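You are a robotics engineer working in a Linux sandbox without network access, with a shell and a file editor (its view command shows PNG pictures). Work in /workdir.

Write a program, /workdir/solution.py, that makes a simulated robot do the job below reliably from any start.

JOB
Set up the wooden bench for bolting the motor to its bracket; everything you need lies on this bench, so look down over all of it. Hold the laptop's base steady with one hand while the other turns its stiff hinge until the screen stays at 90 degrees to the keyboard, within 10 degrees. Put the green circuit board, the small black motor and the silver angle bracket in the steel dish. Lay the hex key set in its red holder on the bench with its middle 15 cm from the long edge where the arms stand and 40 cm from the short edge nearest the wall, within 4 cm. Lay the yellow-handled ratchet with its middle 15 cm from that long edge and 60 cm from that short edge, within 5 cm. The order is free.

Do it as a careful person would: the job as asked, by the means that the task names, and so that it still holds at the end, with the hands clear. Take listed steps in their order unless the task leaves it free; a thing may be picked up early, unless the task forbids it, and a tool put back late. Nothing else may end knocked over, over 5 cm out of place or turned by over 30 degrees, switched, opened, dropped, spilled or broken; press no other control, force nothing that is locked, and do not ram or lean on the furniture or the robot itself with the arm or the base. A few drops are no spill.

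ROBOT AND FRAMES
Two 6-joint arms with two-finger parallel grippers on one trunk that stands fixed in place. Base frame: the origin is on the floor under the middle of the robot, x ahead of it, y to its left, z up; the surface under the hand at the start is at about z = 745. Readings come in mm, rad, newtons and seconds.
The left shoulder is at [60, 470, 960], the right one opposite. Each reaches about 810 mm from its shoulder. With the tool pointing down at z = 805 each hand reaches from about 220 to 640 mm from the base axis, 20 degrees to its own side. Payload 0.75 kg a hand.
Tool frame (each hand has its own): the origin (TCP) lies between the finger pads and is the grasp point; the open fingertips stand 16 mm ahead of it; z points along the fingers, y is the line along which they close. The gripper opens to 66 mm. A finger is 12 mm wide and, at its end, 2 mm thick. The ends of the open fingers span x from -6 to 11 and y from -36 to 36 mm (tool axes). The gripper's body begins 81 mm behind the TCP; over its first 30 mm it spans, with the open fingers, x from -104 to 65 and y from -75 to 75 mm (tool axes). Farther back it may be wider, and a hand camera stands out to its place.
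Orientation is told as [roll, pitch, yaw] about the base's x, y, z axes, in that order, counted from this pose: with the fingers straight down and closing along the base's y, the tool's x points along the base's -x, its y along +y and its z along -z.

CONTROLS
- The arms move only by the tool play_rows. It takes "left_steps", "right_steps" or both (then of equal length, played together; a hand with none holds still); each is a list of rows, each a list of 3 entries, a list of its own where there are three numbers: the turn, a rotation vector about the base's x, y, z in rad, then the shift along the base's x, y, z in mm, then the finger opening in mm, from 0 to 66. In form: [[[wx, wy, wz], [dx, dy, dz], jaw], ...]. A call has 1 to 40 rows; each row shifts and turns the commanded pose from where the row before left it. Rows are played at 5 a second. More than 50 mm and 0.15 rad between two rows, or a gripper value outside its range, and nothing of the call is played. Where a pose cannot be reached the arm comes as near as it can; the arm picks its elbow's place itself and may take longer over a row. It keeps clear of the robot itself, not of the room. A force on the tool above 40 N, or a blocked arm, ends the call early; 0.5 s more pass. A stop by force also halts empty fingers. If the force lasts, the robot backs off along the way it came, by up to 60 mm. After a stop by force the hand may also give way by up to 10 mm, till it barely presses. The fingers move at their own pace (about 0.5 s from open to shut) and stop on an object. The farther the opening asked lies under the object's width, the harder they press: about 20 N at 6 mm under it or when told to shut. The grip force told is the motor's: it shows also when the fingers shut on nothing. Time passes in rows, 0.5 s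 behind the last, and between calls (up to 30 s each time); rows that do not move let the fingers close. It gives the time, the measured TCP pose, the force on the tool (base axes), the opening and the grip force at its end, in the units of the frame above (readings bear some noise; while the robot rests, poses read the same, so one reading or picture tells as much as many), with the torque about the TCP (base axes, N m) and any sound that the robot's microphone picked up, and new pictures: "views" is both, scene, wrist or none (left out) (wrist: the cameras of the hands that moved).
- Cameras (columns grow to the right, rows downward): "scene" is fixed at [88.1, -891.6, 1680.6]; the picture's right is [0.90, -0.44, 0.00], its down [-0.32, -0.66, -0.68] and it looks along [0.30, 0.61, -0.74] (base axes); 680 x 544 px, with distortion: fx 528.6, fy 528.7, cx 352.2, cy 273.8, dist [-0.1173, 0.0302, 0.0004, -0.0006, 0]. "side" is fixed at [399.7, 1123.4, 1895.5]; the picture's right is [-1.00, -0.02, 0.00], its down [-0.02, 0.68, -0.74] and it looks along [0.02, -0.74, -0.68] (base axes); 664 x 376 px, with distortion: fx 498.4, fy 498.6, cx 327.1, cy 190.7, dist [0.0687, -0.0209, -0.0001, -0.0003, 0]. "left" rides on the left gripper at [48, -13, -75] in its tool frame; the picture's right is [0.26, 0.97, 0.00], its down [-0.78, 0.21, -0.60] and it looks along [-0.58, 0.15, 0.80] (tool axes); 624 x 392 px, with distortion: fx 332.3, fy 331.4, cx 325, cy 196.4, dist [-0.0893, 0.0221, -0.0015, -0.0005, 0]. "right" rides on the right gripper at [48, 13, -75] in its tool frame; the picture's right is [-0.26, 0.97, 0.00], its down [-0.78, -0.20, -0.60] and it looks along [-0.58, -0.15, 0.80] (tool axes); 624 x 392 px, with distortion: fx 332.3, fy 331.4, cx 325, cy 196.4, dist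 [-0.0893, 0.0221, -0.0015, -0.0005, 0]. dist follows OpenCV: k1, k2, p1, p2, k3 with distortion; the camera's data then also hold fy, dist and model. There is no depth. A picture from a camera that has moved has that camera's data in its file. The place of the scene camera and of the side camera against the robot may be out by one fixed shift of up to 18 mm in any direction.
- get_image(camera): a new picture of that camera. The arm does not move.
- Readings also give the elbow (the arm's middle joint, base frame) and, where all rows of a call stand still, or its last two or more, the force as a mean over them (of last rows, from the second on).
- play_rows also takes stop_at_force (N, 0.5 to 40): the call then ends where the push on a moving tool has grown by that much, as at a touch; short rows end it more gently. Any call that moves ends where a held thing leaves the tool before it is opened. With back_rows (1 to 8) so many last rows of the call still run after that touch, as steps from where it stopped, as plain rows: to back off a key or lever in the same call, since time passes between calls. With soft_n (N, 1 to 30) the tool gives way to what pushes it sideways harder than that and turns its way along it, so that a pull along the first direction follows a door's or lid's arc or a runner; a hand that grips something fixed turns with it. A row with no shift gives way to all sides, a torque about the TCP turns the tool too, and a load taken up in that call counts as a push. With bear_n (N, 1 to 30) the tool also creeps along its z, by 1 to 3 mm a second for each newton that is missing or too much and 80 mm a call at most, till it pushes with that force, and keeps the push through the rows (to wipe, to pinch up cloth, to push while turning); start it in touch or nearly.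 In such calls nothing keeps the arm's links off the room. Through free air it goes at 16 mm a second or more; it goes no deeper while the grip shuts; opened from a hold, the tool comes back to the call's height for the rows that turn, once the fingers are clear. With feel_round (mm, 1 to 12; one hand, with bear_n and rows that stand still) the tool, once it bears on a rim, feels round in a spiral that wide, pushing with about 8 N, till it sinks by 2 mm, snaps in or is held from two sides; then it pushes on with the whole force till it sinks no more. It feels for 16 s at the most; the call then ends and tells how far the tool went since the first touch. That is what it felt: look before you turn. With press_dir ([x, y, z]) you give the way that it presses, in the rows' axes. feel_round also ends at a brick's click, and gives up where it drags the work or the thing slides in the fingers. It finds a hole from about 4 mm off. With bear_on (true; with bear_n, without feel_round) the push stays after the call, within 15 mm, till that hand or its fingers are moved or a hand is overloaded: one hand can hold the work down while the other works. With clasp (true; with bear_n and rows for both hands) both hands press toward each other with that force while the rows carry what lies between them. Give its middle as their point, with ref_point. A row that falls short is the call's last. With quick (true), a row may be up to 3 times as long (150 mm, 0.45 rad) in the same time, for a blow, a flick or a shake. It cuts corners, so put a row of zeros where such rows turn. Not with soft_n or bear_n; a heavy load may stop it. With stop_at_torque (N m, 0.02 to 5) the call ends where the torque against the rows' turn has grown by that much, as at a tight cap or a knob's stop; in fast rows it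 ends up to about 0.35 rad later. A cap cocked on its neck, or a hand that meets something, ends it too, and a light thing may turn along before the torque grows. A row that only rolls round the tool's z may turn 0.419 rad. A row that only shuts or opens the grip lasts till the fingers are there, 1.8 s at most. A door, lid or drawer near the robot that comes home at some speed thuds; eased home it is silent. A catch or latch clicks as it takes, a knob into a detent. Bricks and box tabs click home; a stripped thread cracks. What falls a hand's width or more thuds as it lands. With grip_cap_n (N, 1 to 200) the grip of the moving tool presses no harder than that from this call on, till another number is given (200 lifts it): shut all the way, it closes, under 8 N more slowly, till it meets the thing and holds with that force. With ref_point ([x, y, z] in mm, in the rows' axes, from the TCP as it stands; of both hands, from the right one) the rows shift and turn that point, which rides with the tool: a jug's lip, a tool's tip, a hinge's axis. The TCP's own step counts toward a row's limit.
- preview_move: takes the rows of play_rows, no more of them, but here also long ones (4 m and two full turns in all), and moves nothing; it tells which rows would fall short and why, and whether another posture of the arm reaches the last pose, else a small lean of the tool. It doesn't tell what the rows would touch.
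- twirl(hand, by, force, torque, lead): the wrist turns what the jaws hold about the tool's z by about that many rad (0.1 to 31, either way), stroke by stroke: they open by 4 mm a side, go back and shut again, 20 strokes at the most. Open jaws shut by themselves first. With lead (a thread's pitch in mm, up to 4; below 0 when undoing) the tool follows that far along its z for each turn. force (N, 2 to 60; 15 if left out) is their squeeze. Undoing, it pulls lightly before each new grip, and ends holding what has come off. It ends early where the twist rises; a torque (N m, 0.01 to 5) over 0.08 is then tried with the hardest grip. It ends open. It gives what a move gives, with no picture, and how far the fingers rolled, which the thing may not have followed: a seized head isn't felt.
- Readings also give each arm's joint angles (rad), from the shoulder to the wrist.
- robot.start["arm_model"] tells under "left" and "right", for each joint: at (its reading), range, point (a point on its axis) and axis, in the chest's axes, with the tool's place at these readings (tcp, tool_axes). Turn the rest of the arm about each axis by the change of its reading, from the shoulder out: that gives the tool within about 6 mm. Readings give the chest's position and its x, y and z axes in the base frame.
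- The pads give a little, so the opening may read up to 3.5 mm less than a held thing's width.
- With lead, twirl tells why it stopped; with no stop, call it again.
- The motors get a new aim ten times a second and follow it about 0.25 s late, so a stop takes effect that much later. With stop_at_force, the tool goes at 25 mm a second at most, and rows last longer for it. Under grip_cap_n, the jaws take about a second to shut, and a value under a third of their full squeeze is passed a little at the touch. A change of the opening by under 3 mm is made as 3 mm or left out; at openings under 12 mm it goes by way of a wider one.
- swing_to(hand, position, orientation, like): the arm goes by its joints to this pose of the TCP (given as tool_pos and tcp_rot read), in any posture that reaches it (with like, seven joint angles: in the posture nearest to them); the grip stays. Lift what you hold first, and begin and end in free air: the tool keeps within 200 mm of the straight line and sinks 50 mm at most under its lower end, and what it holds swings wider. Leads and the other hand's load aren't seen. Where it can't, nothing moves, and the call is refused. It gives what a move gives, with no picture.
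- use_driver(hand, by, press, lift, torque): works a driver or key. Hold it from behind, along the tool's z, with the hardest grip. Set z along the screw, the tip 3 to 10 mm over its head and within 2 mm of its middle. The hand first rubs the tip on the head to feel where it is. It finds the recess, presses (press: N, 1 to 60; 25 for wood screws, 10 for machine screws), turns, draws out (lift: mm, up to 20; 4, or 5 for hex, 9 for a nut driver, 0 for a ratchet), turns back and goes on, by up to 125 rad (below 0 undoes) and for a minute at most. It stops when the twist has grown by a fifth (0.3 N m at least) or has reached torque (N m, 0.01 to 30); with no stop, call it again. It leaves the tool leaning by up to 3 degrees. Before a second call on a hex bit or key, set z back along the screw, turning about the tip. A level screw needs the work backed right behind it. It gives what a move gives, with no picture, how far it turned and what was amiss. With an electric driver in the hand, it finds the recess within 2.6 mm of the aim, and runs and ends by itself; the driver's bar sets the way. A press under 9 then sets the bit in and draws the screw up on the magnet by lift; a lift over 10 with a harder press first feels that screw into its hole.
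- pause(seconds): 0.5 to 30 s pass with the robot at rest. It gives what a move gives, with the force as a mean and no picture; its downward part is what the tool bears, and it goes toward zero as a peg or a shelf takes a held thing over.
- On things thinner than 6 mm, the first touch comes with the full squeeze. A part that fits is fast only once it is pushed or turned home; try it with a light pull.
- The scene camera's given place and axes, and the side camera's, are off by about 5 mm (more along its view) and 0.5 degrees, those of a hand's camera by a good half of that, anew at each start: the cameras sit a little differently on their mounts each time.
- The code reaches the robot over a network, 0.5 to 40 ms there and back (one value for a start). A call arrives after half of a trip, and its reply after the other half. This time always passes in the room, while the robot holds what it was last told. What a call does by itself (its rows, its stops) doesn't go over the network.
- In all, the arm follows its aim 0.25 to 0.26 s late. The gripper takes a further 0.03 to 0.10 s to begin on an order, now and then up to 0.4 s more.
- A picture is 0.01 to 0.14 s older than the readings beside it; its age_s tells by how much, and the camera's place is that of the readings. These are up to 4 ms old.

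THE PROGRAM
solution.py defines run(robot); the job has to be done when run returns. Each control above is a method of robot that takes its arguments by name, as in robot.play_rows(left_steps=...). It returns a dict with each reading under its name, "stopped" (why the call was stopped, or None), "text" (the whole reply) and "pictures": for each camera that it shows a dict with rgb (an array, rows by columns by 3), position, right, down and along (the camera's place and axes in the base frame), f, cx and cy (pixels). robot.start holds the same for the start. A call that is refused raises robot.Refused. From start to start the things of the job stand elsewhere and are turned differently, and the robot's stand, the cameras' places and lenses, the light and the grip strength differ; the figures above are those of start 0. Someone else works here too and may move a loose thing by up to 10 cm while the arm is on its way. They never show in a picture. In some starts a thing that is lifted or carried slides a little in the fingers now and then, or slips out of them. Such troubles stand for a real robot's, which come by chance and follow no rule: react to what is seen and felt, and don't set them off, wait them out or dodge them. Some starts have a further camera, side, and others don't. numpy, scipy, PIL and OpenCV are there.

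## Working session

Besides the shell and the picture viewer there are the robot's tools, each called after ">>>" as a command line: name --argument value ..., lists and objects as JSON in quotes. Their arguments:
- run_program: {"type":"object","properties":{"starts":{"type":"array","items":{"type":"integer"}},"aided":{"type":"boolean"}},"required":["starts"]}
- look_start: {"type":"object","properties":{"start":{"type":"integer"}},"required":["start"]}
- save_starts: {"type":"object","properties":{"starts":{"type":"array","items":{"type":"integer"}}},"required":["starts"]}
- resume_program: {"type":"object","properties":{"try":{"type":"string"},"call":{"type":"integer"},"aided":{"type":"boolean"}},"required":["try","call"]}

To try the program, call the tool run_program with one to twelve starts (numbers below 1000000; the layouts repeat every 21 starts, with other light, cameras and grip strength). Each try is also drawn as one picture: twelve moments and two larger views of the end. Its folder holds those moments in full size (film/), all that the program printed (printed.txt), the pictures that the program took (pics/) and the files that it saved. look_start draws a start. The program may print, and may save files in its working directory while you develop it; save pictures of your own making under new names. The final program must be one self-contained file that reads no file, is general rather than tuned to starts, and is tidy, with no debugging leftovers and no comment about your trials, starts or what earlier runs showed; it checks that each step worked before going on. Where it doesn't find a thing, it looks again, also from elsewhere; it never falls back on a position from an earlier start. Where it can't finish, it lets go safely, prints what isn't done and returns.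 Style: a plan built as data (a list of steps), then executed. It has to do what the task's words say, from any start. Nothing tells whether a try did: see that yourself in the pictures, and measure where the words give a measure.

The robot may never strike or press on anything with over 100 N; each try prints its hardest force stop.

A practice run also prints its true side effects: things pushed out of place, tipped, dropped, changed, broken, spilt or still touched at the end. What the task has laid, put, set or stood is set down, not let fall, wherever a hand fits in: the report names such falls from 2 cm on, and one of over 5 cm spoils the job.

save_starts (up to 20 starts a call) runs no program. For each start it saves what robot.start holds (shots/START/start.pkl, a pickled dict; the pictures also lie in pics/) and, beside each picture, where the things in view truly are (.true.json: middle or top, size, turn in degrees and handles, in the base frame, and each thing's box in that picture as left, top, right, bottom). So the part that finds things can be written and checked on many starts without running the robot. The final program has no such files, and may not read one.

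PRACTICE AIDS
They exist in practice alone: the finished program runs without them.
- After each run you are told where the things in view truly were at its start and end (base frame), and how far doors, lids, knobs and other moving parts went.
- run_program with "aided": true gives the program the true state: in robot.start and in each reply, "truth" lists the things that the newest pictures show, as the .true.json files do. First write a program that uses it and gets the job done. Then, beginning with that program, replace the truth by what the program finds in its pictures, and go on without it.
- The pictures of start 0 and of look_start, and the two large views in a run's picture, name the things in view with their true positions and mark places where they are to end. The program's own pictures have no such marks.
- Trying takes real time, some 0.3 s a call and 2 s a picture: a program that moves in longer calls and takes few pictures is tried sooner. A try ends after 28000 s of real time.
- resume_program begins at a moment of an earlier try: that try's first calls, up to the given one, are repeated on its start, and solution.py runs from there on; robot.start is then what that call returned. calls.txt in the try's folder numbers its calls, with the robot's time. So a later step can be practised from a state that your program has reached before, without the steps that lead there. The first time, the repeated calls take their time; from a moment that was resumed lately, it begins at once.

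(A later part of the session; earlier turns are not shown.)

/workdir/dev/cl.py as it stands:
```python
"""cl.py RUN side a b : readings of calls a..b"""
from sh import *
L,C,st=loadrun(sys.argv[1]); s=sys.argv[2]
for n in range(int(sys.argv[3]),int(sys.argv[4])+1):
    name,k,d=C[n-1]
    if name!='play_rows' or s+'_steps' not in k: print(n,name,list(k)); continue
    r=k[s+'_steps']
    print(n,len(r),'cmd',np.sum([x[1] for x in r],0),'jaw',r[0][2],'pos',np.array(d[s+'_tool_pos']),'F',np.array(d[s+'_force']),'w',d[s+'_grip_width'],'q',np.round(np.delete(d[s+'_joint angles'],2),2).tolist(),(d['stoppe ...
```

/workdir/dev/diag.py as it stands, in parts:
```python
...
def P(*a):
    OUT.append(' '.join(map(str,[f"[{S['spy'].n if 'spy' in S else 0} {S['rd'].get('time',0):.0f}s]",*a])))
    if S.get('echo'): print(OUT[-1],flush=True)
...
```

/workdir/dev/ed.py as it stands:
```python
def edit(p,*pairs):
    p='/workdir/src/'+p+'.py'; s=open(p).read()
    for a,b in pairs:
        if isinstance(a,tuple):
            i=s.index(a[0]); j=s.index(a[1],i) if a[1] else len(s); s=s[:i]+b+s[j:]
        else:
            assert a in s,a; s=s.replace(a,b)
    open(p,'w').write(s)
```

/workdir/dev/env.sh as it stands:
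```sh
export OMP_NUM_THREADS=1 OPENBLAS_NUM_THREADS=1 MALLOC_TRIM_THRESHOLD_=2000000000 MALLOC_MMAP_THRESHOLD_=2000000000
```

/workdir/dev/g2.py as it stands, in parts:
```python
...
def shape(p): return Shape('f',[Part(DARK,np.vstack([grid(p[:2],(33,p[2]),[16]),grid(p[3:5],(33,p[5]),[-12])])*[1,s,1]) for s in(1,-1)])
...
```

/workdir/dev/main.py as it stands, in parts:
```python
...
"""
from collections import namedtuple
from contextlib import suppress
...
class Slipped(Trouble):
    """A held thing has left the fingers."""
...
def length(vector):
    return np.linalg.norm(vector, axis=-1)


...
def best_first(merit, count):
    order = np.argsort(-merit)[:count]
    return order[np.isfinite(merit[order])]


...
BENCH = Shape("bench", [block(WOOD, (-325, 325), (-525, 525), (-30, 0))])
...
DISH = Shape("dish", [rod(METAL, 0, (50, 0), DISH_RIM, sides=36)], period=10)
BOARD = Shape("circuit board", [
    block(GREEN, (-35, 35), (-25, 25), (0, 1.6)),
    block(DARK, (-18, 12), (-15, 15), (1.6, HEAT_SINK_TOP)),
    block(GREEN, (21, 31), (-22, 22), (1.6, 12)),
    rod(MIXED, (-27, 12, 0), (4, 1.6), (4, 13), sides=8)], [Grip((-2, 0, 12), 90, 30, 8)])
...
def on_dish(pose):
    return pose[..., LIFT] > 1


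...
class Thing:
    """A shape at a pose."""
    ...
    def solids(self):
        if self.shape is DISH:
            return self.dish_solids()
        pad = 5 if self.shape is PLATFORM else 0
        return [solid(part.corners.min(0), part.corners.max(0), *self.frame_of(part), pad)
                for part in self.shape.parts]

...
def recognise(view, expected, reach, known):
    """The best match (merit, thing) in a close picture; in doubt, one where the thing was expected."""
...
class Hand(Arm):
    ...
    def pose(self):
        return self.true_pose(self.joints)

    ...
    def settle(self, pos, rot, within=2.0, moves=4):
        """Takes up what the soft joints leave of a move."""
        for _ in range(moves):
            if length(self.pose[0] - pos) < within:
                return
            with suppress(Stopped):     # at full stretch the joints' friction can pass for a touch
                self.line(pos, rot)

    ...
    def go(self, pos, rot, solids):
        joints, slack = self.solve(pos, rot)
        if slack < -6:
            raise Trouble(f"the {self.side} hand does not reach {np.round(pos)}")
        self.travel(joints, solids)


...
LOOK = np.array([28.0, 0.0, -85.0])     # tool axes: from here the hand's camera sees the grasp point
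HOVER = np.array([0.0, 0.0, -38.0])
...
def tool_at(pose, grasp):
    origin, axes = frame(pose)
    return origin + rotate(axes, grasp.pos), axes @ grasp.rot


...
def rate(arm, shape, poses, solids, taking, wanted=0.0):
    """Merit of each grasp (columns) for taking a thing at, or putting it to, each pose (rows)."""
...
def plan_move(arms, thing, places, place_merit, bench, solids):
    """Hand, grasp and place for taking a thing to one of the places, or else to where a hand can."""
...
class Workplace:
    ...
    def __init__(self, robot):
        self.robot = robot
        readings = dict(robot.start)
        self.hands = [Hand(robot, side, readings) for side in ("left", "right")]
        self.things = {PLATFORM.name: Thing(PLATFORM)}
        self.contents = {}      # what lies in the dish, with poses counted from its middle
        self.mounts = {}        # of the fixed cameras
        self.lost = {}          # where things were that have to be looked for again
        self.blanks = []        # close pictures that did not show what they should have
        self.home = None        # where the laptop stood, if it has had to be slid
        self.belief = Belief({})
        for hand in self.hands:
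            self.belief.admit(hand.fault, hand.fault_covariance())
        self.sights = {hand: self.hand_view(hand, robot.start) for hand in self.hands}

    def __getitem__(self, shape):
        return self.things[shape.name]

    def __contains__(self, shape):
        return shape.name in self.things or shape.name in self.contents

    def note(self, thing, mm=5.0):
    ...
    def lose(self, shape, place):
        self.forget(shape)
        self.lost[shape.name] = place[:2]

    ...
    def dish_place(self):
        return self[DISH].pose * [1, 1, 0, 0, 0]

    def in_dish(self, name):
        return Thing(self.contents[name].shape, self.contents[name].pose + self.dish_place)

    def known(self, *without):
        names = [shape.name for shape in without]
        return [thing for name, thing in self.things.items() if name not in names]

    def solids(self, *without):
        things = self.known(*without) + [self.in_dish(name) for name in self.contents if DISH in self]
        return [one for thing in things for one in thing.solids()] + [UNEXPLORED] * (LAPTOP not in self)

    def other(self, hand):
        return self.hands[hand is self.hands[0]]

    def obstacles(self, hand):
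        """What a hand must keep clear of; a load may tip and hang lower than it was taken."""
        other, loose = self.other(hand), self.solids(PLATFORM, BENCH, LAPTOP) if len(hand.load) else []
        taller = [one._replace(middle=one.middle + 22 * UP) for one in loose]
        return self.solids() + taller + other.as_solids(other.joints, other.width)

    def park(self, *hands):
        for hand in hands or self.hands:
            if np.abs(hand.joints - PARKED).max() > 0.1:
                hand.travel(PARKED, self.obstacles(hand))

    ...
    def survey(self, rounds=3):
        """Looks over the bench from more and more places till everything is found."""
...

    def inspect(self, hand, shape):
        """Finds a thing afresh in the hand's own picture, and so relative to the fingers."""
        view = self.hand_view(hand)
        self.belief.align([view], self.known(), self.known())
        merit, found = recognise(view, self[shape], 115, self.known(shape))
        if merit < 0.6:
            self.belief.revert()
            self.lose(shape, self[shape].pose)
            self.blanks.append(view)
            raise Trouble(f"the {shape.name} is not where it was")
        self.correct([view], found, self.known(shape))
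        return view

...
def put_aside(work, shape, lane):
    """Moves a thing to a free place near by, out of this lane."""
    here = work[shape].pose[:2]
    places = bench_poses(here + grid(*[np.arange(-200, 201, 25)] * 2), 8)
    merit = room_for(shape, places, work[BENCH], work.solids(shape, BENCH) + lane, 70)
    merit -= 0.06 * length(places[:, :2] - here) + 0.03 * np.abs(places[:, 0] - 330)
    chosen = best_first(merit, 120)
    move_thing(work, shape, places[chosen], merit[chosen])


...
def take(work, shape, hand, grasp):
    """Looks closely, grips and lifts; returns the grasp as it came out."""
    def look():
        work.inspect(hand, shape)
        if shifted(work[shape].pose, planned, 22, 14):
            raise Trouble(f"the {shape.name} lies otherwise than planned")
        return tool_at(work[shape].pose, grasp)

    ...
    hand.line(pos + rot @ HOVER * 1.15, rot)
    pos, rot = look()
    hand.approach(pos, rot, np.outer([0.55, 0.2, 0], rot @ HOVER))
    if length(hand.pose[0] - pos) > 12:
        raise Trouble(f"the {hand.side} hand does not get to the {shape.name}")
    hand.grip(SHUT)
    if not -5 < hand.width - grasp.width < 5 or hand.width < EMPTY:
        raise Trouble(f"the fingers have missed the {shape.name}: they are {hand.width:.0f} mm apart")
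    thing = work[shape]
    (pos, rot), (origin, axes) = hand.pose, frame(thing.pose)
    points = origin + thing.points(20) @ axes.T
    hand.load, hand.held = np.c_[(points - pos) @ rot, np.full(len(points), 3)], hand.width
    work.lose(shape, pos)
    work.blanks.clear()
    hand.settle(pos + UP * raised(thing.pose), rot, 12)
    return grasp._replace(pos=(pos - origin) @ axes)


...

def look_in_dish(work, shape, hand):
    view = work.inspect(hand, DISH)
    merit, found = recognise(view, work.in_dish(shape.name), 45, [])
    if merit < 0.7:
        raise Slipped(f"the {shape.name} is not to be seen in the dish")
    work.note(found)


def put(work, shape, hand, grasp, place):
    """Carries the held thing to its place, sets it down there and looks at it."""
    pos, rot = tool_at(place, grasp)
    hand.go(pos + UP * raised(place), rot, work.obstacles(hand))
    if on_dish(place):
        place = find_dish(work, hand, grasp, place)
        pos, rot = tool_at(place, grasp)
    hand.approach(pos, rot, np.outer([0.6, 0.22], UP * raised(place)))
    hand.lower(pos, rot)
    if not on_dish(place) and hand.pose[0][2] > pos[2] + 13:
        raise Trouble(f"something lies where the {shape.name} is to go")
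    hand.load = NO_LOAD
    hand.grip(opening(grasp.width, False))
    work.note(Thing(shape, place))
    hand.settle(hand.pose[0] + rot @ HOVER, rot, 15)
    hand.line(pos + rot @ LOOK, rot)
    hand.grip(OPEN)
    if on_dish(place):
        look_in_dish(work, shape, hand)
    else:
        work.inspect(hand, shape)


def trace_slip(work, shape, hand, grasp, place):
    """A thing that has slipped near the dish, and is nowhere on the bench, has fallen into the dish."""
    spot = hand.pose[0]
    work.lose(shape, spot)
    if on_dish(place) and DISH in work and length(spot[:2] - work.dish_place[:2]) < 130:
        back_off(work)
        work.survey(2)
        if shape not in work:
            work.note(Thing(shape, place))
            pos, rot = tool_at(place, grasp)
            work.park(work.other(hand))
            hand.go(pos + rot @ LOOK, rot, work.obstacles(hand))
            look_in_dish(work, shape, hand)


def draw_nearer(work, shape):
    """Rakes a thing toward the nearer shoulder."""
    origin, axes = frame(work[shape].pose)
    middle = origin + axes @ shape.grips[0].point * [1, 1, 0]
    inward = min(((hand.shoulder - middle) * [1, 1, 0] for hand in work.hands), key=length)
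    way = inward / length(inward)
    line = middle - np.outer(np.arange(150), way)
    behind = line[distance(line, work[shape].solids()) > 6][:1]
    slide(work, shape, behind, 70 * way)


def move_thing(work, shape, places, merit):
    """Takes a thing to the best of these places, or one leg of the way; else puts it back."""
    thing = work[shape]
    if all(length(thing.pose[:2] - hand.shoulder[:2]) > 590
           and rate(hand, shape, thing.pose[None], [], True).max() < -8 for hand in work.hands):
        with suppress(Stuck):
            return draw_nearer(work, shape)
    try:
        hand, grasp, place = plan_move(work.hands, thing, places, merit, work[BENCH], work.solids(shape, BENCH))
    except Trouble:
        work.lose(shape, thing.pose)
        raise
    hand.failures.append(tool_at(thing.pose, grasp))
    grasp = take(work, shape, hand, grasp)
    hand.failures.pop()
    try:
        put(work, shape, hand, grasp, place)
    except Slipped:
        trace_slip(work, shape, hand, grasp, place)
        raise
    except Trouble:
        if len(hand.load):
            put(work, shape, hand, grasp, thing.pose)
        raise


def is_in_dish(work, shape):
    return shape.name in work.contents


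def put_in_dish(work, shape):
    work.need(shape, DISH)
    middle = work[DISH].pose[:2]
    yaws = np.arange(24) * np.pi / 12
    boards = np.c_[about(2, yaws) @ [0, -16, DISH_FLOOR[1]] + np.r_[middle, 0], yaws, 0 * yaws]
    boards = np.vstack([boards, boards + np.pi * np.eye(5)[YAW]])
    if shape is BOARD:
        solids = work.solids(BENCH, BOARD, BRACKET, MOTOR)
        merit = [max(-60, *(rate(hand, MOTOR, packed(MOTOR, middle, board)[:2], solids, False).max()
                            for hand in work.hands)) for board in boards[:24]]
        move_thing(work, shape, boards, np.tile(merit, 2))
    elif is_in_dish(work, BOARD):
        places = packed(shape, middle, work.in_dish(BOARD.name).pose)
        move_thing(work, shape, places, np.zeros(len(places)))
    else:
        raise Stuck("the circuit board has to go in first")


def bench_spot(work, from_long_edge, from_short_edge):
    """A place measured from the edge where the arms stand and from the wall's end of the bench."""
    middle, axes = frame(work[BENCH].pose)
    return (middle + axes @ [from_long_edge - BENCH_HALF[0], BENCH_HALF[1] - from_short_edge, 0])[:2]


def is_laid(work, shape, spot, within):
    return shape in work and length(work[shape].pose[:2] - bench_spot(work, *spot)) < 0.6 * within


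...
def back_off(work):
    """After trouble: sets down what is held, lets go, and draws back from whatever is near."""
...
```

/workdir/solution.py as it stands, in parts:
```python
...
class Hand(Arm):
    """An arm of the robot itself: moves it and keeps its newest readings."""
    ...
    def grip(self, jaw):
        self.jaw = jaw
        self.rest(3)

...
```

```bash
cd /workdir && cut -c1-200 runs/027_start280/log.txt | sed -n 12,60p; . dev/env.sh; cd dev; python cl.py 027_start280 left 44 64 | cut -c1-200
```

```text
[30 164s] move circuit board left final lean 14 roll 0 [531. 205.   4.] 510
[32 195s]   inspect l boa:-1,-0,-1° m 1.71 s 0.80 J[ 0.9 -0.1 -0.1 -1.3 -1.6 -1.3] B[-6. -1. -0.]
[34 199s]   inspect l boa:-1,-1,-0° m 1.71 s 0.76 J[ 0.9 -0.1 -0.1 -1.3 -1.6 -1.3] B[-6. -1. -0.]
[39 209s]  took w 29.0 off [-1.2 -2.5  1.4]
[41 218s]   inspect l dis:1,2,0° m 1.05 s 0.50 J[ 0.6 -0.2  0.1 -1.6 -1.9 -1.6] B[-9.  0. -1.]
[42 222s]    STOP stopped in row 8 (left hand): the held thing left the tool; the commanded pose is now the measured one
[43 223s]   let go left [529. 209. 822.] 12.0
[49 235s]   calibrate l 0.78 J[ 0.5 -0.2  0.1 -1.8 -2.1 -1.4] B[-10.  -0.  -1.] [-0.6  0.  -2.2] ben:-0,1,0° lap:-2,1,0°,lid92/92
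[52 246s]   calibrate r 0.62 J[-1.  -0.2 -0.5  3.3  0.5 -1. ] B[-3. -6. -3.] [-2.3 -1.2  5.5] ben:-0,1,0° lap:-2,2,0°,lid92/92
[52 246s] loose 4 circuit board:none
[55 264s]   calibrate l 0.71 J[ 0.5 -0.2  0.1 -1.7 -2.1 -1.4] B[-10.  -0.  -2.] [-0.6  0.  -2.2] ben:-0,1,0° lap:-2,1,0°,lid92/92
[58 274s]   calibrate r 0.71 J[-1.  -0.1 -0.5  3.2  0.7 -0.9] B[-2. -5. -3.] [-2.3 -1.2  5.5] ben:-0,1,0° lap:-2,2,0°,lid92/92
[58 274s] loose 6 circuit board:none
[61 293s]   inspect l dis:-2,2,0° m 1.64 s 0.29 J[ 0.6 -0.2 -0.  -1.7 -1.9 -1.3] B[-9. -1. -3.]
[61 293s] !! put the circuit board in the dish: what the left hand held has slipped
[61 293s] move motor right relay lean 0 roll 0 [315. -25.   0.] 270
[64 304s]   inspect r mot:-2,-1,-0° m 1.67 s 0.48 J[-0.5 -0.1 -0.4  3.2  0.3 -1. ] B[-4. -5.  1.]
[66 307s]   inspect r mot:-3,-1,-0° m 1.52 s 0.46 J[-0.5  0.  -0.4  3.2  0.4 -1. ] B[-4. -5. -0.]
[71 316s]  took w 33.6 off [-4.3 -0.4 -2.3]
[80 334s]   inspect r mot:-5,-4,1° m 1.56 s 0.55 J[-0.7 -0.1 -0.2  3.1  0.4 -1. ] B[-3. -5.  0.]
[80 334s]  put ([321.0, -13.0, 774.0], -1.0, 0, [745.0, 803.0])
[80 334s] move motor left final lean 14 roll 0 [559. 239.   4.] 768
[83 345s]   inspect l mot:-4,-2,1° m 1.69 s 0.41 J[ 0.9 -0.1 -0.3 -1.6 -1.9 -1.2] B[-11.  -1.  -3.]
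[85 348s]   inspect l mot:-4,-2,1° m 1.79 s 0.76 J[ 0.9  0.  -0.3 -1.6 -1.9 -1.2] B[-11.  -1.  -4.]
[90 357s]  took w 33.6 off [ 0.6 -1.5 -2.2]
[92 374s]   inspect l dis:-4,1,0° m 0.99 s 0.78 J[ 0.7  0.2 -0.4 -1.7 -1.7 -1.3] B[-13.  -0.  -3.]
[100 388s]   inspect l dis:-8,-2,0° m 1.50 s 0.46 J[ 0.8  0.2 -0.4 -1.7 -1.8 -1.2] B[-13.  -1.  -4.]
[100 388s]  put ([564.0, 236.0, 780.0], 136.0, 2, [751.0, 810.0])
[100 388s] move angle bracket right relay lean 0 roll 0 [340. -50.   0.] 90
[103 398s]   inspect r bra:-3,-1,-0° m 1.69 s 0.63 J[-0.6 -0.1 -0.1  3.3  0.3 -1.3] B[-3. -3.  0.]
[105 401s]   inspect r bra:-4,-1,-0° m 1.58 s 0.37 J[-0.6 -0.1 -0.1  3.3  0.3 -1.3] B[-3. -3.  0.]
[110 410s]  took w 2.1 off [ 0.9 -0.2 -1. ]
[120 427s]   inspect r bra:-6,-1,1° m 1.57 s 0.58 J[-0.7 -0.2 -0.2  3.5  0.2 -1.1] B[-4. -4. -0.]
[120 427s]  put ([347.0, -46.0, 760.0], 89.0, 0, [745.0, 775.0])
[120 427s] move angle bracket left final lean 14 roll 0 [536. 211.  22.] 498
[123 435s]   inspect l bra:-5,-1,1° m 1.72 s 0.70 J[ 0.7  0.2 -0.6 -1.3 -1.9 -1.2] B[-14.  -0.  -4.]
[125 439s]   inspect l bra:-5,-1,1° m 1.63 s 0.55 J[ 0.6  0.1 -0.6 -1.3 -1.9 -1.2] B[-14.  -0.  -4.]
[130 448s]  took w 2.1 off [0.2 0.5 0.5]
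[132 457s]   inspect l dis:-5,-1,0° m 1.22 s 0.92 J[ 0.6  0.2 -0.6 -1.3 -1.9 -1.1] B[-14.  -0.  -5.]
[140 470s]   inspect l dis:-6,-1,0° m 1.74 s 0.96 J[ 0.6  0.1 -0.6 -1.4 -2.  -1.1] B[-14.  -0.  -5.]
[140 470s]  put ([537.0, 203.0, 787.0], 131.0, 90, [767.0, 807.0])
[140 470s] move hex key set left final lean 14 roll 0 [349.  -0.   0.] 120
[142 486s]   inspect l key:-3,10,-0° m 1.39 s 0.46 J[ 0.7  0.1 -0.5 -1.2 -1.8 -1.2] B[-13.   1.  -5.]
[144 490s]   inspect l key:-3,10,0° m 1.42 s 0.63 J[ 0.8 -0.  -0.5 -1.2 -1.8 -1.2] B[-13.   1.  -4.]
[149 499s]  took w 35.7 off [-1.2  0.3 -0.8]
[159 515s]   inspect l key:-12,12,0° m 1.48 s 0.58 J[ 0.7 -0.  -0.5 -1.2 -1.6 -1.2] B[-13.   1.  -4.]
[159 515s]  put ([362.0, -13.0, 759.0], -60.0, 0, [745.0, 773.0])
[159 515s] move ratchet right final lean 14 roll 0 [ 349. -200.    0.] 315
[162 530s]   inspect r rat:-1,1,1° m 1.33 s 0.55 J[-0.6 -0.2 -0.3  3.4  0.1 -1.1] B[-4. -3.  0.]
44 7 cmd [-9.4  7.1 42. ] jaw 12.0 pos [524.4 218.1 852.6] F [16.  -8.2 -5.5] w 12.0 q [0.49, 0.6, 1.41, 0.04, 0.95, -0.0] 
45 18 cmd [-472.    60.3  211.4] jaw 12.0 pos [  58.3  274.6 1084.6] F [  1.6 -10.7   7.2] w 12.0 q [1.58, -0.56, 2.0, 0.0, 1.67, -0.04] 
46 get_image ['camera']
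47 get_image ['camera']
48 16 cmd [432.3  77.9   1. ] jaw 66.0 pos [ 487.6  354.5 1083.1] F [-22.4   4.9 -12.9] w 65.5 q [0.25, 0.36, 1.0, 0.04, 1.84, -1.37] 
49 get_image ['camera']
50 16 cmd [-439.8  -76.2   -9.7] jaw 66.0 pos [  49.2  277.7 1076.6] F [  1.8 -10.8   8.4] w 65.5 q [1.65, -0.55, 2.02, -0.02, 1.67, 0.03] 
51 play_rows ['right_steps']
52 get_image ['camera']
53 play_rows ['right_steps']
54 11 cmd [271.3 -64.1  12.6] jaw 66.0 pos [ 318.5  218.1 1085. ] F [-12.3   9.4  -7.9] w 65.5 q [0.75, 0.05, 1.43, 0.04, 1.72, -0.69] 
55 get_image ['camera']
56 11 cmd [-270.2   62.3  -13.7] jaw 66.0 pos [  50.5  276.6 1073.4] F [  1.1 -10.3   9.7] w 65.5 q [1.64, -0.56, 2.04, -0.02, 1.65, 0.02] 
57 play_rows ['right_steps']
58 get_image ['camera']
59 play_rows ['right_steps']
60 17 cmd [ 447.4  -45.9 -226.5] jaw 66.0 pos [491.2 234.2 843.6] F [-15.8   6.8   1.2] w 65.5 q [0.49, 0.5, 1.61, 0.04, 0.84, -0.01] 
61 get_image ['camera']
62 17 cmd [-443.6   46.8  229.7] jaw 66.0 pos [  55.   276.9 1079.1] F [  1.4 -10.1   7.3] w 65.5 q [1.6, -0.56, 2.02, -0.0, 1.67, -0.02] 
63 play_rows ['right_steps']
64 get_image ['camera']
```

```bash
cd /workdir/dev && . ./env.sh && cp main.py solution_027.py && python - <<'E'
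from ed import edit
edit('a_base',("from collections import namedtuple","from collections import Counter, namedtuple"))
edit('g_world',
('''        self.blanks = []        # close''','''        self.retakes = Counter()        # tries left for setting down properly what has fallen
        self.blanks = []        # close'''),
('''    def __getitem__(self, shape):
        return self.things[shape.name]
''','''    def __getitem__(self, shape):
        if shape.name in self.contents:
            return Thing(shape, self.contents[shape.name].pose + self.dish_place)
        return self.things[shape.name]
'''),
('''    def in_dish(self, name):
        return Thing(self.contents[name].shape, self.contents[name].pose + self.dish_place)

''',''),
('''        things = self.known(*without) + [self.in_dish(name) for name in self.contents if DISH in self]
''','''        inside = self.contents.keys() - {shape.name for shape in without} if DISH in self else ()
        things = self.known(*without) + [self[self.contents[name].shape] for name in inside]
'''),
('''    def inspect(self, hand, shape):
        """Finds a thing afresh in the hand's own picture, and so relative to the fingers."""
''','''    def look_in_dish(self, hand, shape):
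        view = self.inspect(hand, DISH)
        merit, found = recognise(view, self[shape], 45, [])
        if merit < 0.7:
            raise Slipped(f"the {shape.name} is not to be seen in the dish")
        self.note(found)
        return view

    def inspect(self, hand, shape):
        """Finds a thing afresh in the hand's own picture, and so relative to the fingers."""
        if shape.name in self.contents:
            return self.look_in_dish(hand, shape)
'''))
edit('h_skills',
(('def look_in_dish(','def put('),''),
('''    if on_dish(place):
        look_in_dish(work, shape, hand)
    else:
        work.inspect(hand, shape)
''','''    work.inspect(hand, shape)
'''),
('''    work.note(Thing(shape, place))
    hand.settle(hand.pose[0] + rot @ HOVER''','''    work.note(Thing(shape, place))
    work.retakes[shape.name] = 0
    hand.settle(hand.pose[0] + rot @ HOVER'''),
(('def trace_slip(','def draw_nearer('),'''def trace_slip(work, shape, hand, grasp, place):
    """A thing that has slipped near the dish, and is nowhere on the bench, has fallen into the dish."""
    spot = hand.pose[0]
    work.lose(shape, spot)
    if len(hand.load) and spot[2] > tool_at(place, grasp)[0][2] + 15:
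        work.retakes[shape.name] = 4
    if on_dish(place) and DISH in work and length(spot[:2] - work.dish_place[:2]) < 130:
        back_off(work)
        in_dish = place - work.dish_place
        work.survey(2)
        if shape not in work and DISH in work:
            work.note(Thing(shape, in_dish + work.dish_place))
            pos, rot = tool_at(work[shape].pose, grasp)
            work.park(work.other(hand))
            hand.go(pos + rot @ LOOK, rot, work.obstacles(hand))
            work.inspect(hand, shape)


'''),
('''    thing = work[shape]
    if all(length(thing.pose[:2]''','''    thing = work[shape]
    work.retakes[shape.name] -= 1
    if all(length(thing.pose[:2]'''),
('''    return shape.name in work.contents
''','''    return shape.name in work.contents and work.retakes[shape.name] <= 0
'''),
('''work.in_dish(BOARD.name).pose)''','''work[BOARD].pose)'''),
('''    return shape in work and length(work[shape].pose[:2] - bench_spot(work, *spot)) < 0.6 * within
''','''    return (shape in work and work.retakes[shape.name] <= 0
            and length(work[shape].pose[:2] - bench_spot(work, *spot)) < 0.6 * within)
'''),
('''    chosen = best_first(merit, 120)
''','''    chosen = np.argsort(-merit)[:120]
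'''))
E
grep -n "in_dish\|contents" ../src/*.py
```

```text
../src/g_world.py:21:        self.contents = {}      # what lies in the dish, with poses counted from its middle
../src/g_world.py:33:        if shape.name in self.contents:
../src/g_world.py:34:            return Thing(shape, self.contents[shape.name].pose + self.dish_place)
../src/g_world.py:38:        return shape.name in self.things or shape.name in self.contents
../src/g_world.py:44:            self.contents[thing.shape.name] = Thing(thing.shape, thing.pose - self.dish_place)
../src/g_world.py:50:        self.contents.pop(shape.name, None)
../src/g_world.py:66:        inside = self.contents.keys() - {shape.name for shape in without} if DISH in self else ()
../src/g_world.py:67:        things = self.known(*without) + [self[self.contents[name].shape] for name in inside]
../src/g_world.py:246:    def look_in_dish(self, hand, shape):
../src/g_world.py:256:        if shape.name in self.contents:
../src/g_world.py:257:            return self.look_in_dish(hand, shape)
../src/h_skills.py:203:        in_dish = place - work.dish_place
../src/h_skills.py:206:            work.note(Thing(shape, in_dish + work.dish_place))
../src/h_skills.py:251:def is_in_dish(work, shape):
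../src/h_skills.py:252:    return shape.name in work.contents and work.retakes[shape.name] <= 0
../src/h_skills.py:255:def put_in_dish(work, shape):
../src/h_skills.py:266:    elif is_in_dish(work, BOARD):
../src/i_plan.py:8:    Step("put the circuit board in the dish", put_in_dish, is_in_dish, dict(shape=BOARD)),
../src/i_plan.py:9:    Step("put the motor in the dish", put_in_dish, is_in_dish, dict(shape=MOTOR)),
../src/i_plan.py:10:    Step("put the angle bracket in the dish", put_in_dish, is_in_dish, dict(shape=BRACKET)),
```

```bash
cd /workdir/dev && . ./env.sh && python - <<'E'
from ed import edit
edit('h_skills',
(('def move_thing(','def is_in_dish('),'''def move_thing(work, shape, places, merit):
    """Takes a thing to the best of these places, or one leg of the way; else puts it back."""
    thing = work[shape]
    on_bench = not on_dish(thing.pose)
    work.retakes[shape.name] -= 1
    if on_bench and all(length(thing.pose[:2] - hand.shoulder[:2]) > 590
                        and rate(hand, shape, thing.pose[None], [], True).max() < -8 for hand in work.hands):
        with suppress(Stuck):
            return draw_nearer(work, shape)
    try:
        hand, grasp, place = plan_move(work.hands, thing, places, merit, work[BENCH], work.solids(shape, BENCH))
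    except Trouble:
        if on_bench:
            work.lose(shape, thing.pose)
        raise
    hand.failures.append(tool_at(thing.pose, grasp))
    try:
        grasp = take(work, shape, hand, grasp)
        hand.failures.pop()
        put(work, shape, hand, grasp, place)
    except Slipped:
        trace_slip(work, shape, hand, grasp, place)
        raise
    except Trouble:
        if len(hand.load) and on_bench:
            put(work, shape, hand, grasp, thing.pose)
        raise


'''))
E
sh build.sh; awk 'length>112{print FILENAME": "FNR": "length}' main.py; grep -n "in_dish\|look_in" diag.py dry.py syn.py; head -c 1500 ../runs/027_start280/calls.txt; sed -n 38,45p ../runs/027_start280/calls.txt | cut -c1-200
```

```text
1 7.3 s play_rows
2 11.0 s play_rows
3 11.0 s get_image
4 11.1 s get_image
5 30.1 s get_image
6 30.2 s get_image
7 50.4 s play_rows
8 50.4 s get_image
9 54.0 s play_rows
10 58.8 s play_rows
11 58.8 s get_image
12 78.8 s play_rows
13 78.8 s get_image
14 78.9 s get_image
15 101.8 s get_image
16 104.2 s play_rows
17 105.9 s play_rows
18 108.4 s play_rows
19 113.5 s play_rows
20 113.5 s get_image
21 121.0 s play_rows
22 121.0 s get_image
23 121.0 s get_image
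24 144.5 s play_rows
25 149.1 s play_rows
26 151.2 s play_rows
27 153.1 s play_rows
28 164.2 s play_rows
29 164.2 s get_image
30 164.2 s get_image
31 194.9 s play_rows
32 194.9 s get_image
33 199.3 s play_rows
34 199.4 s get_image
35 202.5 s play_rows
36 204.2 s play_rows
37 205.7 s play_rows
38 207.1 s play_rows
39 209.2 s play_rows
40 218.2 s play_rows
41 218.2 s get_image
42 221.9 s play_rows
43 223.2 s play_rows
44 225.1 s play_rows
45 229.3 s play_rows
46 229.3 s get_image
47 229.3 s get_image
48 234.7 s play_rows
49 234.7 s get_image
50 240.1 s play_rows
51 245.9 s play_rows
52 245.9 s get_image
53 258.6 s play_rows
54 263.7 s play_rows
55 263.7 s get_image
56 267.3 s play_rows
57 273.9 s play_rows
58 273.9 s get_image
59 288.7 s play_rows
60 292.7 s play_rows
61 292.7 s get_image
62 300.4 s play_rows
63 303.7 s play_rows
64 303.7 s get_image
65 306.9 s play_rows
66 306.9 s get_image
67 310.0 s play_rows
68 311.5 s play_rows
69 313.0 s play_rows
70 314.3 s play_rows
71 316.5 s play_rows
72 321.7 s play_rows
73 323.3 s p38 207.1 s play_rows
39 209.2 s play_rows
40 218.2 s play_rows
41 218.2 s get_image
42 221.9 s play_rows
43 223.2 s play_rows
44 225.1 s play_rows
45 229.3 s play_rows
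```

```bash
cd /workdir && cat > dev/stub_drop.py <<'E'
import sys; sys.path.insert(0,'/workdir/dev')
import diag, main
DROP={'circuit board','motor','angle bracket','ratchet'}
def run(robot):
    todo=set(DROP); cur={}
    put=main.put
    def put2(work,shape,hand,grasp,place):
        final=main.on_dish(place) or (shape.name=='ratchet' and main.length(place[:2]-main.bench_spot(work,150,600))<25)
        cur['drop']=shape.name if final and shape.name in todo else None
        try: return put(work,shape,hand,grasp,place)
        finally: cur['drop']=None
    main.put=put2
    ap=main.Hand.approach
    def ap2(h,*a,**k):
        if cur.get('drop'):
            todo.discard(cur['drop']); diag.P('   INJECTED DROP',cur['drop']); cur['drop']=None
            h.grip(min(66,h.width+14)); h.grip(0)
        return ap(h,*a,**k)
    main.Hand.approach=ap2
    diag.run(robot,2)
E
cp dev/stub_drop.py solution.py
```

```text
(no output)
```

>>> run_program --starts '[284,285,286,287,288,289]' --aided true

```text
start 284: the program ran to its end; ended at 837 s after 281 calls; force stops 0; side effects: driver board was dropped, not set down; bracket was dropped, not set down; driver board was let fall 8 cm into its place; stepper motor was let fall 8 cm into its place; angle bracket was let fall 7 cm into its place; picture: runs/028_start284/film.png
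truly, at the start (base frame, mm): laptop middle [612.0, -245.0, 754.0], turned -87.0 degrees; laptop lid middle [415.0, -254.0, 857.0], turned to 130.3 degrees (shut 0.0, open 135.0); driver board middle [310.0, -30.0, 754.0], turned -83.0 degrees; steel parts dish middle [418.0, 280.0, 767.0], turned -170.0 degrees; stepper motor middle [385.0, -174.0, 774.0], turned -113.0 degrees; angle bracket middle [395.0, -84.0, 760.0], turned -139.0 degrees; hex key set middle [317.0, 124.0, 759.0], turned -109.0 degrees; packing bench top [475.0, -125.0, 745.0], turned -90.0 degrees; ratchet middle [306.0, -402.0, 761.0], turned -30.0 degrees
truly, at the end (base frame, mm): laptop middle [612.0, -245.0, 754.0], turned -87.0 degrees; laptop lid middle [487.0, -251.0, 886.0], turned to 92.0 degrees (shut 0.0, open 135.0); driver board middle [409.0, 275.0, 758.0], turned 104.0 degrees; steel parts dish middle [418.0, 280.0, 767.0], turned -171.0 degrees; stepper motor middle [445.0, 283.0, 779.0], turned -79.0 degrees; angle bracket middle [385.0, 270.0, 779.0], turned 104.0 degrees; hex key set middle [303.0, -6.0, 759.0], turned -90.0 degrees; packing bench top [475.0, -125.0, 745.0], turned -90.0 degrees; ratchet middle [302.0, -200.0, 761.0], turned 60.0 degrees
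truly, parts that move: laptop lid turns from 0 (shut) to 135 (open) degrees: 130.3 at the start, 92 to 130.6 on the way, 92 at the end; laptop power button slides from 0 (shut) to 2 (open) mm: -0 at the start, -0 to -0 on the way, -0 at the end
[64 294s] !! put the circuit board in the dish: what the left hand held has slipped
[136 466s] !! put the motor in the dish: what the left hand held has slipped
[209 643s] !! put the angle bracket in the dish: what the left hand held has slipped
[211 649s] !! put the angle bracket in the dish: the angle bracket lies otherwise than planned
[213 653s] !! put the angle bracket in the dish: the angle bracket lies otherwise than planned
[213 653s] !! put the angle bracket in the dish: no way to reach the angle bracket and its place
[213 653s] !! put the angle bracket in the dish: no way to reach the angle bracket and its place
[245 738s] !! lay the ratchet at its place: what the right hand held has slipped
[281 814s] end; cpu 331 wall 2139

start 285: the program ran to its end; ended at 1152 s after 385 calls; force stops 0; side effects: driver board was dropped, not set down; bracket was dropped, not set down; driver board was let fall 7 cm into its place; stepper motor was let fall 7 cm into its place; angle bracket was let fall 6 cm into its place; picture: runs/028_start285/film.png
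truly, at the start (base frame, mm): laptop middle [668.0, -111.0, 754.0], turned -4.0 degrees; laptop lid middle [654.0, -307.0, 857.0], turned to 130.3 degrees (shut 0.0, open 135.0); driver board middle [297.0, 40.0, 754.0], turned -2.0 degrees; steel parts dish middle [484.0, 144.0, 767.0], turned -123.0 degrees; stepper motor middle [214.0, -81.0, 774.0], turned -6.0 degrees; angle bracket middle [399.0, -101.0, 760.0], turned -116.0 degrees; hex key set middle [313.0, 181.0, 759.0], turned 111.0 degrees; packing bench top [475.0, -25.0, 745.0], turned -90.0 degrees; ratchet middle [257.0, -375.0, 761.0], turned -109.0 degrees
truly, at the end (base frame, mm): laptop middle [668.0, -111.0, 754.0], turned -4.0 degrees; laptop lid middle [660.0, -228.0, 886.0], turned to 88.0 degrees (shut 0.0, open 135.0); driver board middle [488.0, 128.0, 760.0], turned -1.0 degrees; steel parts dish middle [487.0, 141.0, 767.0], turned -123.0 degrees; stepper motor middle [488.0, 171.0, 779.0], turned -179.0 degrees; angle bracket middle [497.0, 123.0, 784.0], turned 91.0 degrees; hex key set middle [298.0, 99.0, 759.0], turned -90.0 degrees; packing bench top [475.0, -25.0, 745.0], turned -90.0 degrees; ratchet middle [300.0, -106.0, 761.0], turned -61.0 degrees
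truly, parts that move: laptop lid turns from 0 (shut) to 135 (open) degrees: 130.3 at the start, 88 to 130.7 on the way, 88 at the end; laptop power button slides from 0 (shut) to 2 (open) mm: -0 at the start, -0 to -0 on the way, -0 at the end
[67 323s] !! put the circuit board in the dish: what the left hand held has slipped
[95 404s] !! put the circuit board in the dish: what the left hand held has slipped
[123 484s] !! put the circuit board in the dish: what the left hand held has slipped
[145 532s] !! put the motor in the dish: the motor is not where it was
[205 670s] !! put the motor in the dish: what the left hand held has slipped
[277 834s] !! put the angle bracket in the dish: what the left hand held has slipped
[306 903s] !! lay the hex key set at its place: what the left hand held has slipped
[350 1045s] !! lay the ratchet at its place: what the right hand held has slipped
[385 1129s] end; cpu 477 wall 2526

start 286: the program ran to its end; ended at 884 s after 300 calls; force stops 0; side effects: driver board was dropped, not set down; bracket was dropped, not set down; driver board was let fall 9 cm into its place; stepper motor was let fall 8 cm into its place; angle bracket was let fall 6 cm into its place; picture: runs/028_start286/film.png
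truly, at the start (base frame, mm): laptop middle [670.0, -123.0, 754.0], turned -180.0 degrees; laptop lid middle [669.0, 74.0, 857.0], turned to 130.3 degrees (shut 0.0, open 135.0); driver board middle [380.0, -45.0, 754.0], turned -33.0 degrees; steel parts dish middle [497.0, 333.0, 767.0], turned 29.0 degrees; stepper motor middle [425.0, -254.0, 774.0], turned -109.0 degrees; angle bracket middle [371.0, -160.0, 760.0], turned 53.0 degrees; hex key set middle [296.0, 308.0, 759.0], turned -52.0 degrees; packing bench top [525.0, -75.0, 745.0], turned -90.0 degrees; ratchet middle [406.0, -389.0, 761.0], turned 172.0 degrees
truly, at the end (base frame, mm): laptop middle [670.0, -123.0, 754.0], turned -180.0 degrees; laptop lid middle [670.0, -2.0, 886.0], turned to 90.1 degrees (shut 0.0, open 135.0); driver board middle [491.0, 318.0, 758.0], turned 148.0 degrees; steel parts dish middle [496.0, 327.0, 767.0], turned 26.0 degrees; stepper motor middle [512.0, 350.0, 779.0], turned -122.0 degrees; angle bracket middle [496.0, 301.0, 782.0], turned 59.0 degrees; hex key set middle [351.0, 50.0, 759.0], turned 75.0 degrees; packing bench top [525.0, -75.0, 745.0], turned -90.0 degrees; ratchet middle [355.0, -150.0, 761.0], turned -44.0 degrees
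truly, parts that move: laptop lid turns from 0 (shut) to 135 (open) degrees: 130.3 at the start, 90.1 to 130.6 on the way, 90.1 at the end; laptop power button slides from 0 (shut) to 2 (open) mm: -0 at the start, -0 to -0 on the way, -0 at the end
[63 288s] !! put the circuit board in the dish: what the left hand held has slipped
[135 465s] !! put the motor in the dish: what the left hand held has slipped
[208 620s] !! put the angle bracket in the dish: what the left hand held has slipped
[261 756s] !! lay the ratchet at its place: what the right hand held has slipped
[275 802s] !! lay the ratchet at its place: the ratchet lies otherwise than planned
[300 862s] end; cpu 349 wall 2081

start 287: the program ran to its end; ended at 910 s after 302 calls; force stops 0; side effects: driver board was dropped, not set down; bracket was dropped, not set down; driver board was let fall 9 cm into its place; stepper motor was let fall 6 cm into its place; angle bracket was let fall 6 cm into its place; picture: runs/028_start287/film.png
truly, at the start (base frame, mm): laptop middle [647.0, -150.0, 754.0], turned 164.0 degrees; laptop lid middle [700.0, 39.0, 857.0], turned to 130.3 degrees (shut 0.0, open 135.0); driver board middle [374.0, -22.0, 754.0], turned -23.0 degrees; steel parts dish middle [466.0, 281.0, 767.0], turned 49.0 degrees; stepper motor middle [362.0, -281.0, 774.0], turned 150.0 degrees; angle bracket middle [277.0, -66.0, 760.0], turned -110.0 degrees; hex key set middle [241.0, 354.0, 759.0], turned 70.0 degrees; packing bench top [475.0, -75.0, 745.0], turned -90.0 degrees; ratchet middle [348.0, -497.0, 761.0], turned 82.0 degrees
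truly, at the end (base frame, mm): laptop middle [647.0, -150.0, 754.0], turned 164.0 degrees; laptop lid middle [681.0, -31.0, 886.0], turned to 91.3 degrees (shut 0.0, open 135.0); driver board middle [455.0, 266.0, 760.0], turned 150.0 degrees; steel parts dish middle [461.0, 276.0, 767.0], turned 47.0 degrees; stepper motor middle [474.0, 301.0, 779.0], turned 61.0 degrees; angle bracket middle [464.0, 252.0, 784.0], turned 60.0 degrees; hex key set middle [305.0, 41.0, 759.0], turned 85.0 degrees; packing bench top [475.0, -75.0, 745.0], turned -90.0 degrees; ratchet middle [297.0, -149.0, 761.0], turned 119.0 degrees
truly, parts that move: laptop lid turns from 0 (shut) to 135 (open) degrees: 130.3 at the start, 91.3 to 130.7 on the way, 91.3 at the end; laptop power button slides from 0 (shut) to 2 (open) mm: -0 at the start, -0 to -0 on the way, -0 at the end
[63 302s] !! put the circuit board in the dish: what the left hand held has slipped
[135 478s] !! put the motor in the dish: what the left hand held has slipped
[163 552s] !! put the motor in the dish: what the left hand held has slipped
[215 687s] !! put the angle bracket in the dish: what the left hand held has slipped
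[267 815s] !! lay the ratchet at its place: what the right hand held has slipped
[302 889s] end; cpu 372 wall 2224

start 288: the program ran to its end; ended at 839 s after 299 calls; force stops 0; side effects: driver board was dropped, not set down; bracket was dropped, not set down; driver board was let fall 8 cm into its place; stepper motor was let fall 8 cm into its place; angle bracket was let fall 6 cm into its place; picture: runs/028_start288/film.png
truly, at the start (base frame, mm): laptop middle [687.0, -221.0, 754.0], turned -91.0 degrees; laptop lid middle [490.0, -217.0, 857.0], turned to 130.3 degrees (shut 0.0, open 135.0); driver board middle [490.0, -123.0, 754.0], turned -77.0 degrees; steel parts dish middle [592.0, 113.0, 767.0], turned -5.0 degrees; stepper motor middle [343.0, -184.0, 774.0], turned -77.0 degrees; angle bracket middle [375.0, -18.0, 760.0], turned 22.0 degrees; hex key set middle [228.0, 27.0, 759.0], turned -76.0 degrees; packing bench top [525.0, -175.0, 745.0], turned -90.0 degrees; ratchet middle [406.0, -514.0, 761.0], turned 38.0 degrees
truly, at the end (base frame, mm): laptop middle [687.0, -221.0, 754.0], turned -91.0 degrees; laptop lid middle [564.0, -219.0, 886.0], turned to 91.0 degrees (shut 0.0, open 135.0); driver board middle [578.0, 106.0, 758.0], turned 88.0 degrees; steel parts dish middle [586.0, 105.0, 767.0], turned -10.0 degrees; stepper motor middle [614.0, 105.0, 779.0], turned -101.0 degrees; angle bracket middle [560.0, 91.0, 782.0], turned 7.0 degrees; hex key set middle [350.0, -52.0, 759.0], turned -86.0 degrees; packing bench top [525.0, -175.0, 745.0], turned -90.0 degrees; ratchet middle [353.0, -255.0, 761.0], turned -45.0 degrees
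truly, parts that move: laptop lid turns from 0 (shut) to 135 (open) degrees: 130.3 at the start, 90.9 to 130.5 on the way, 91 at the end; laptop power button slides from 0 (shut) to 2 (open) mm: -0 at the start, -0 to -0 on the way, -0 at the end
[84 338s] !! put the circuit board in the dish: what the left hand held has slipped
[158 503s] !! put the motor in the dish: what the left hand held has slipped
[211 616s] !! put the angle bracket in the dish: what the left hand held has slipped
[263 738s] !! lay the ratchet at its place: what the right hand held has slipped
[299 820s] end; cpu 337 wall 1978

start 289: the program ran to its end; ended at 1602 s after 492 calls; force stops 0; side effects: dish was pushed out of place; driver board was dropped, not set down; driver board was let fall 7 cm into its place; stepper motor was let fall 11 cm into its place; picture: runs/028_start289/film.png
truly, at the start (base frame, mm): laptop middle [634.0, -66.0, 754.0], turned -8.0 degrees; laptop lid middle [608.0, -261.0, 857.0], turned to 130.3 degrees (shut 0.0, open 135.0); driver board middle [356.0, 105.0, 754.0], turned -30.0 degrees; steel parts dish middle [441.0, 320.0, 767.0], turned 70.0 degrees; stepper motor middle [286.0, -231.0, 774.0], turned 9.0 degrees; angle bracket middle [252.0, 11.0, 760.0], turned -9.0 degrees; hex key set middle [252.0, 293.0, 759.0], turned -114.0 degrees; packing bench top [475.0, -25.0, 745.0], turned -90.0 degrees; ratchet middle [438.0, -414.0, 761.0], turned 122.0 degrees; laptop power button middle [472.0, -145.0, 764.0], slid to -0.0 (shut 0.0, open 2.0)
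truly, at the end (base frame, mm): laptop middle [634.0, -66.0, 754.0], turned -8.0 degrees; laptop lid middle [617.0, -191.0, 886.0], turned to 92.5 degrees (shut 0.0, open 135.0); driver board middle [458.0, 285.0, 758.0], turned 28.0 degrees; steel parts dish middle [459.0, 277.0, 767.0], turned -43.0 degrees; stepper motor middle [489.0, 258.0, 774.0], turned -46.0 degrees; angle bracket middle [460.0, 311.0, 785.0], turned 3.0 degrees; hex key set middle [300.0, 97.0, 759.0], turned -104.0 degrees; packing bench top [475.0, -25.0, 745.0], turned -90.0 degrees; ratchet middle [299.0, -100.0, 761.0], turned 60.0 degrees
truly, parts that move: laptop lid turns from 0 (shut) to 135 (open) degrees: 130.3 at the start, 92.4 to 130.7 on the way, 92.5 at the end; laptop power button slides from 0 (shut) to 2 (open) mm: -0 at the start, -0 to -0 on the way, -0 at the end
[64 289s] !! put the circuit board in the dish: what the left hand held has slipped
[137 469s] !! put the motor in the dish: what the left hand held has slipped
[173 556s] !! put the motor in the dish: the motor is not to be seen in the dish
[206 642s] !! put the angle bracket in the dish: what the left hand held has slipped
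[225 703s] !! put the angle bracket in the dish: the angle bracket is not to be seen in the dish
[227 712s] !! put the angle bracket in the dish: the angle bracket lies otherwise than planned
[238 741s] !! put the angle bracket in the dish: the dish is not where it was
[261 812s] !! put the angle bracket in the dish: the angle bracket is not to be seen
[281 887s] !! put the angle bracket in the dish: the angle bracket is not to be seen
[353 1138s] !! lay the ratchet at its place: what the right hand held has slipped
[419 1336s] !! put the angle bracket in the dish: the angle bracket is not to be seen
[439 1407s] !! put the angle bracket in the dish: the angle bracket is not to be seen
[465 1498s] !! put the angle bracket in the dish: the angle bracket is not to be seen
[485 1571s] !! put the angle bracket in the dish: the angle bracket is not to be seen
[492 1580s] !! NOT DONE: put the angle bracket in the dish
[492 1580s] end; cpu 679 wall 3079
```

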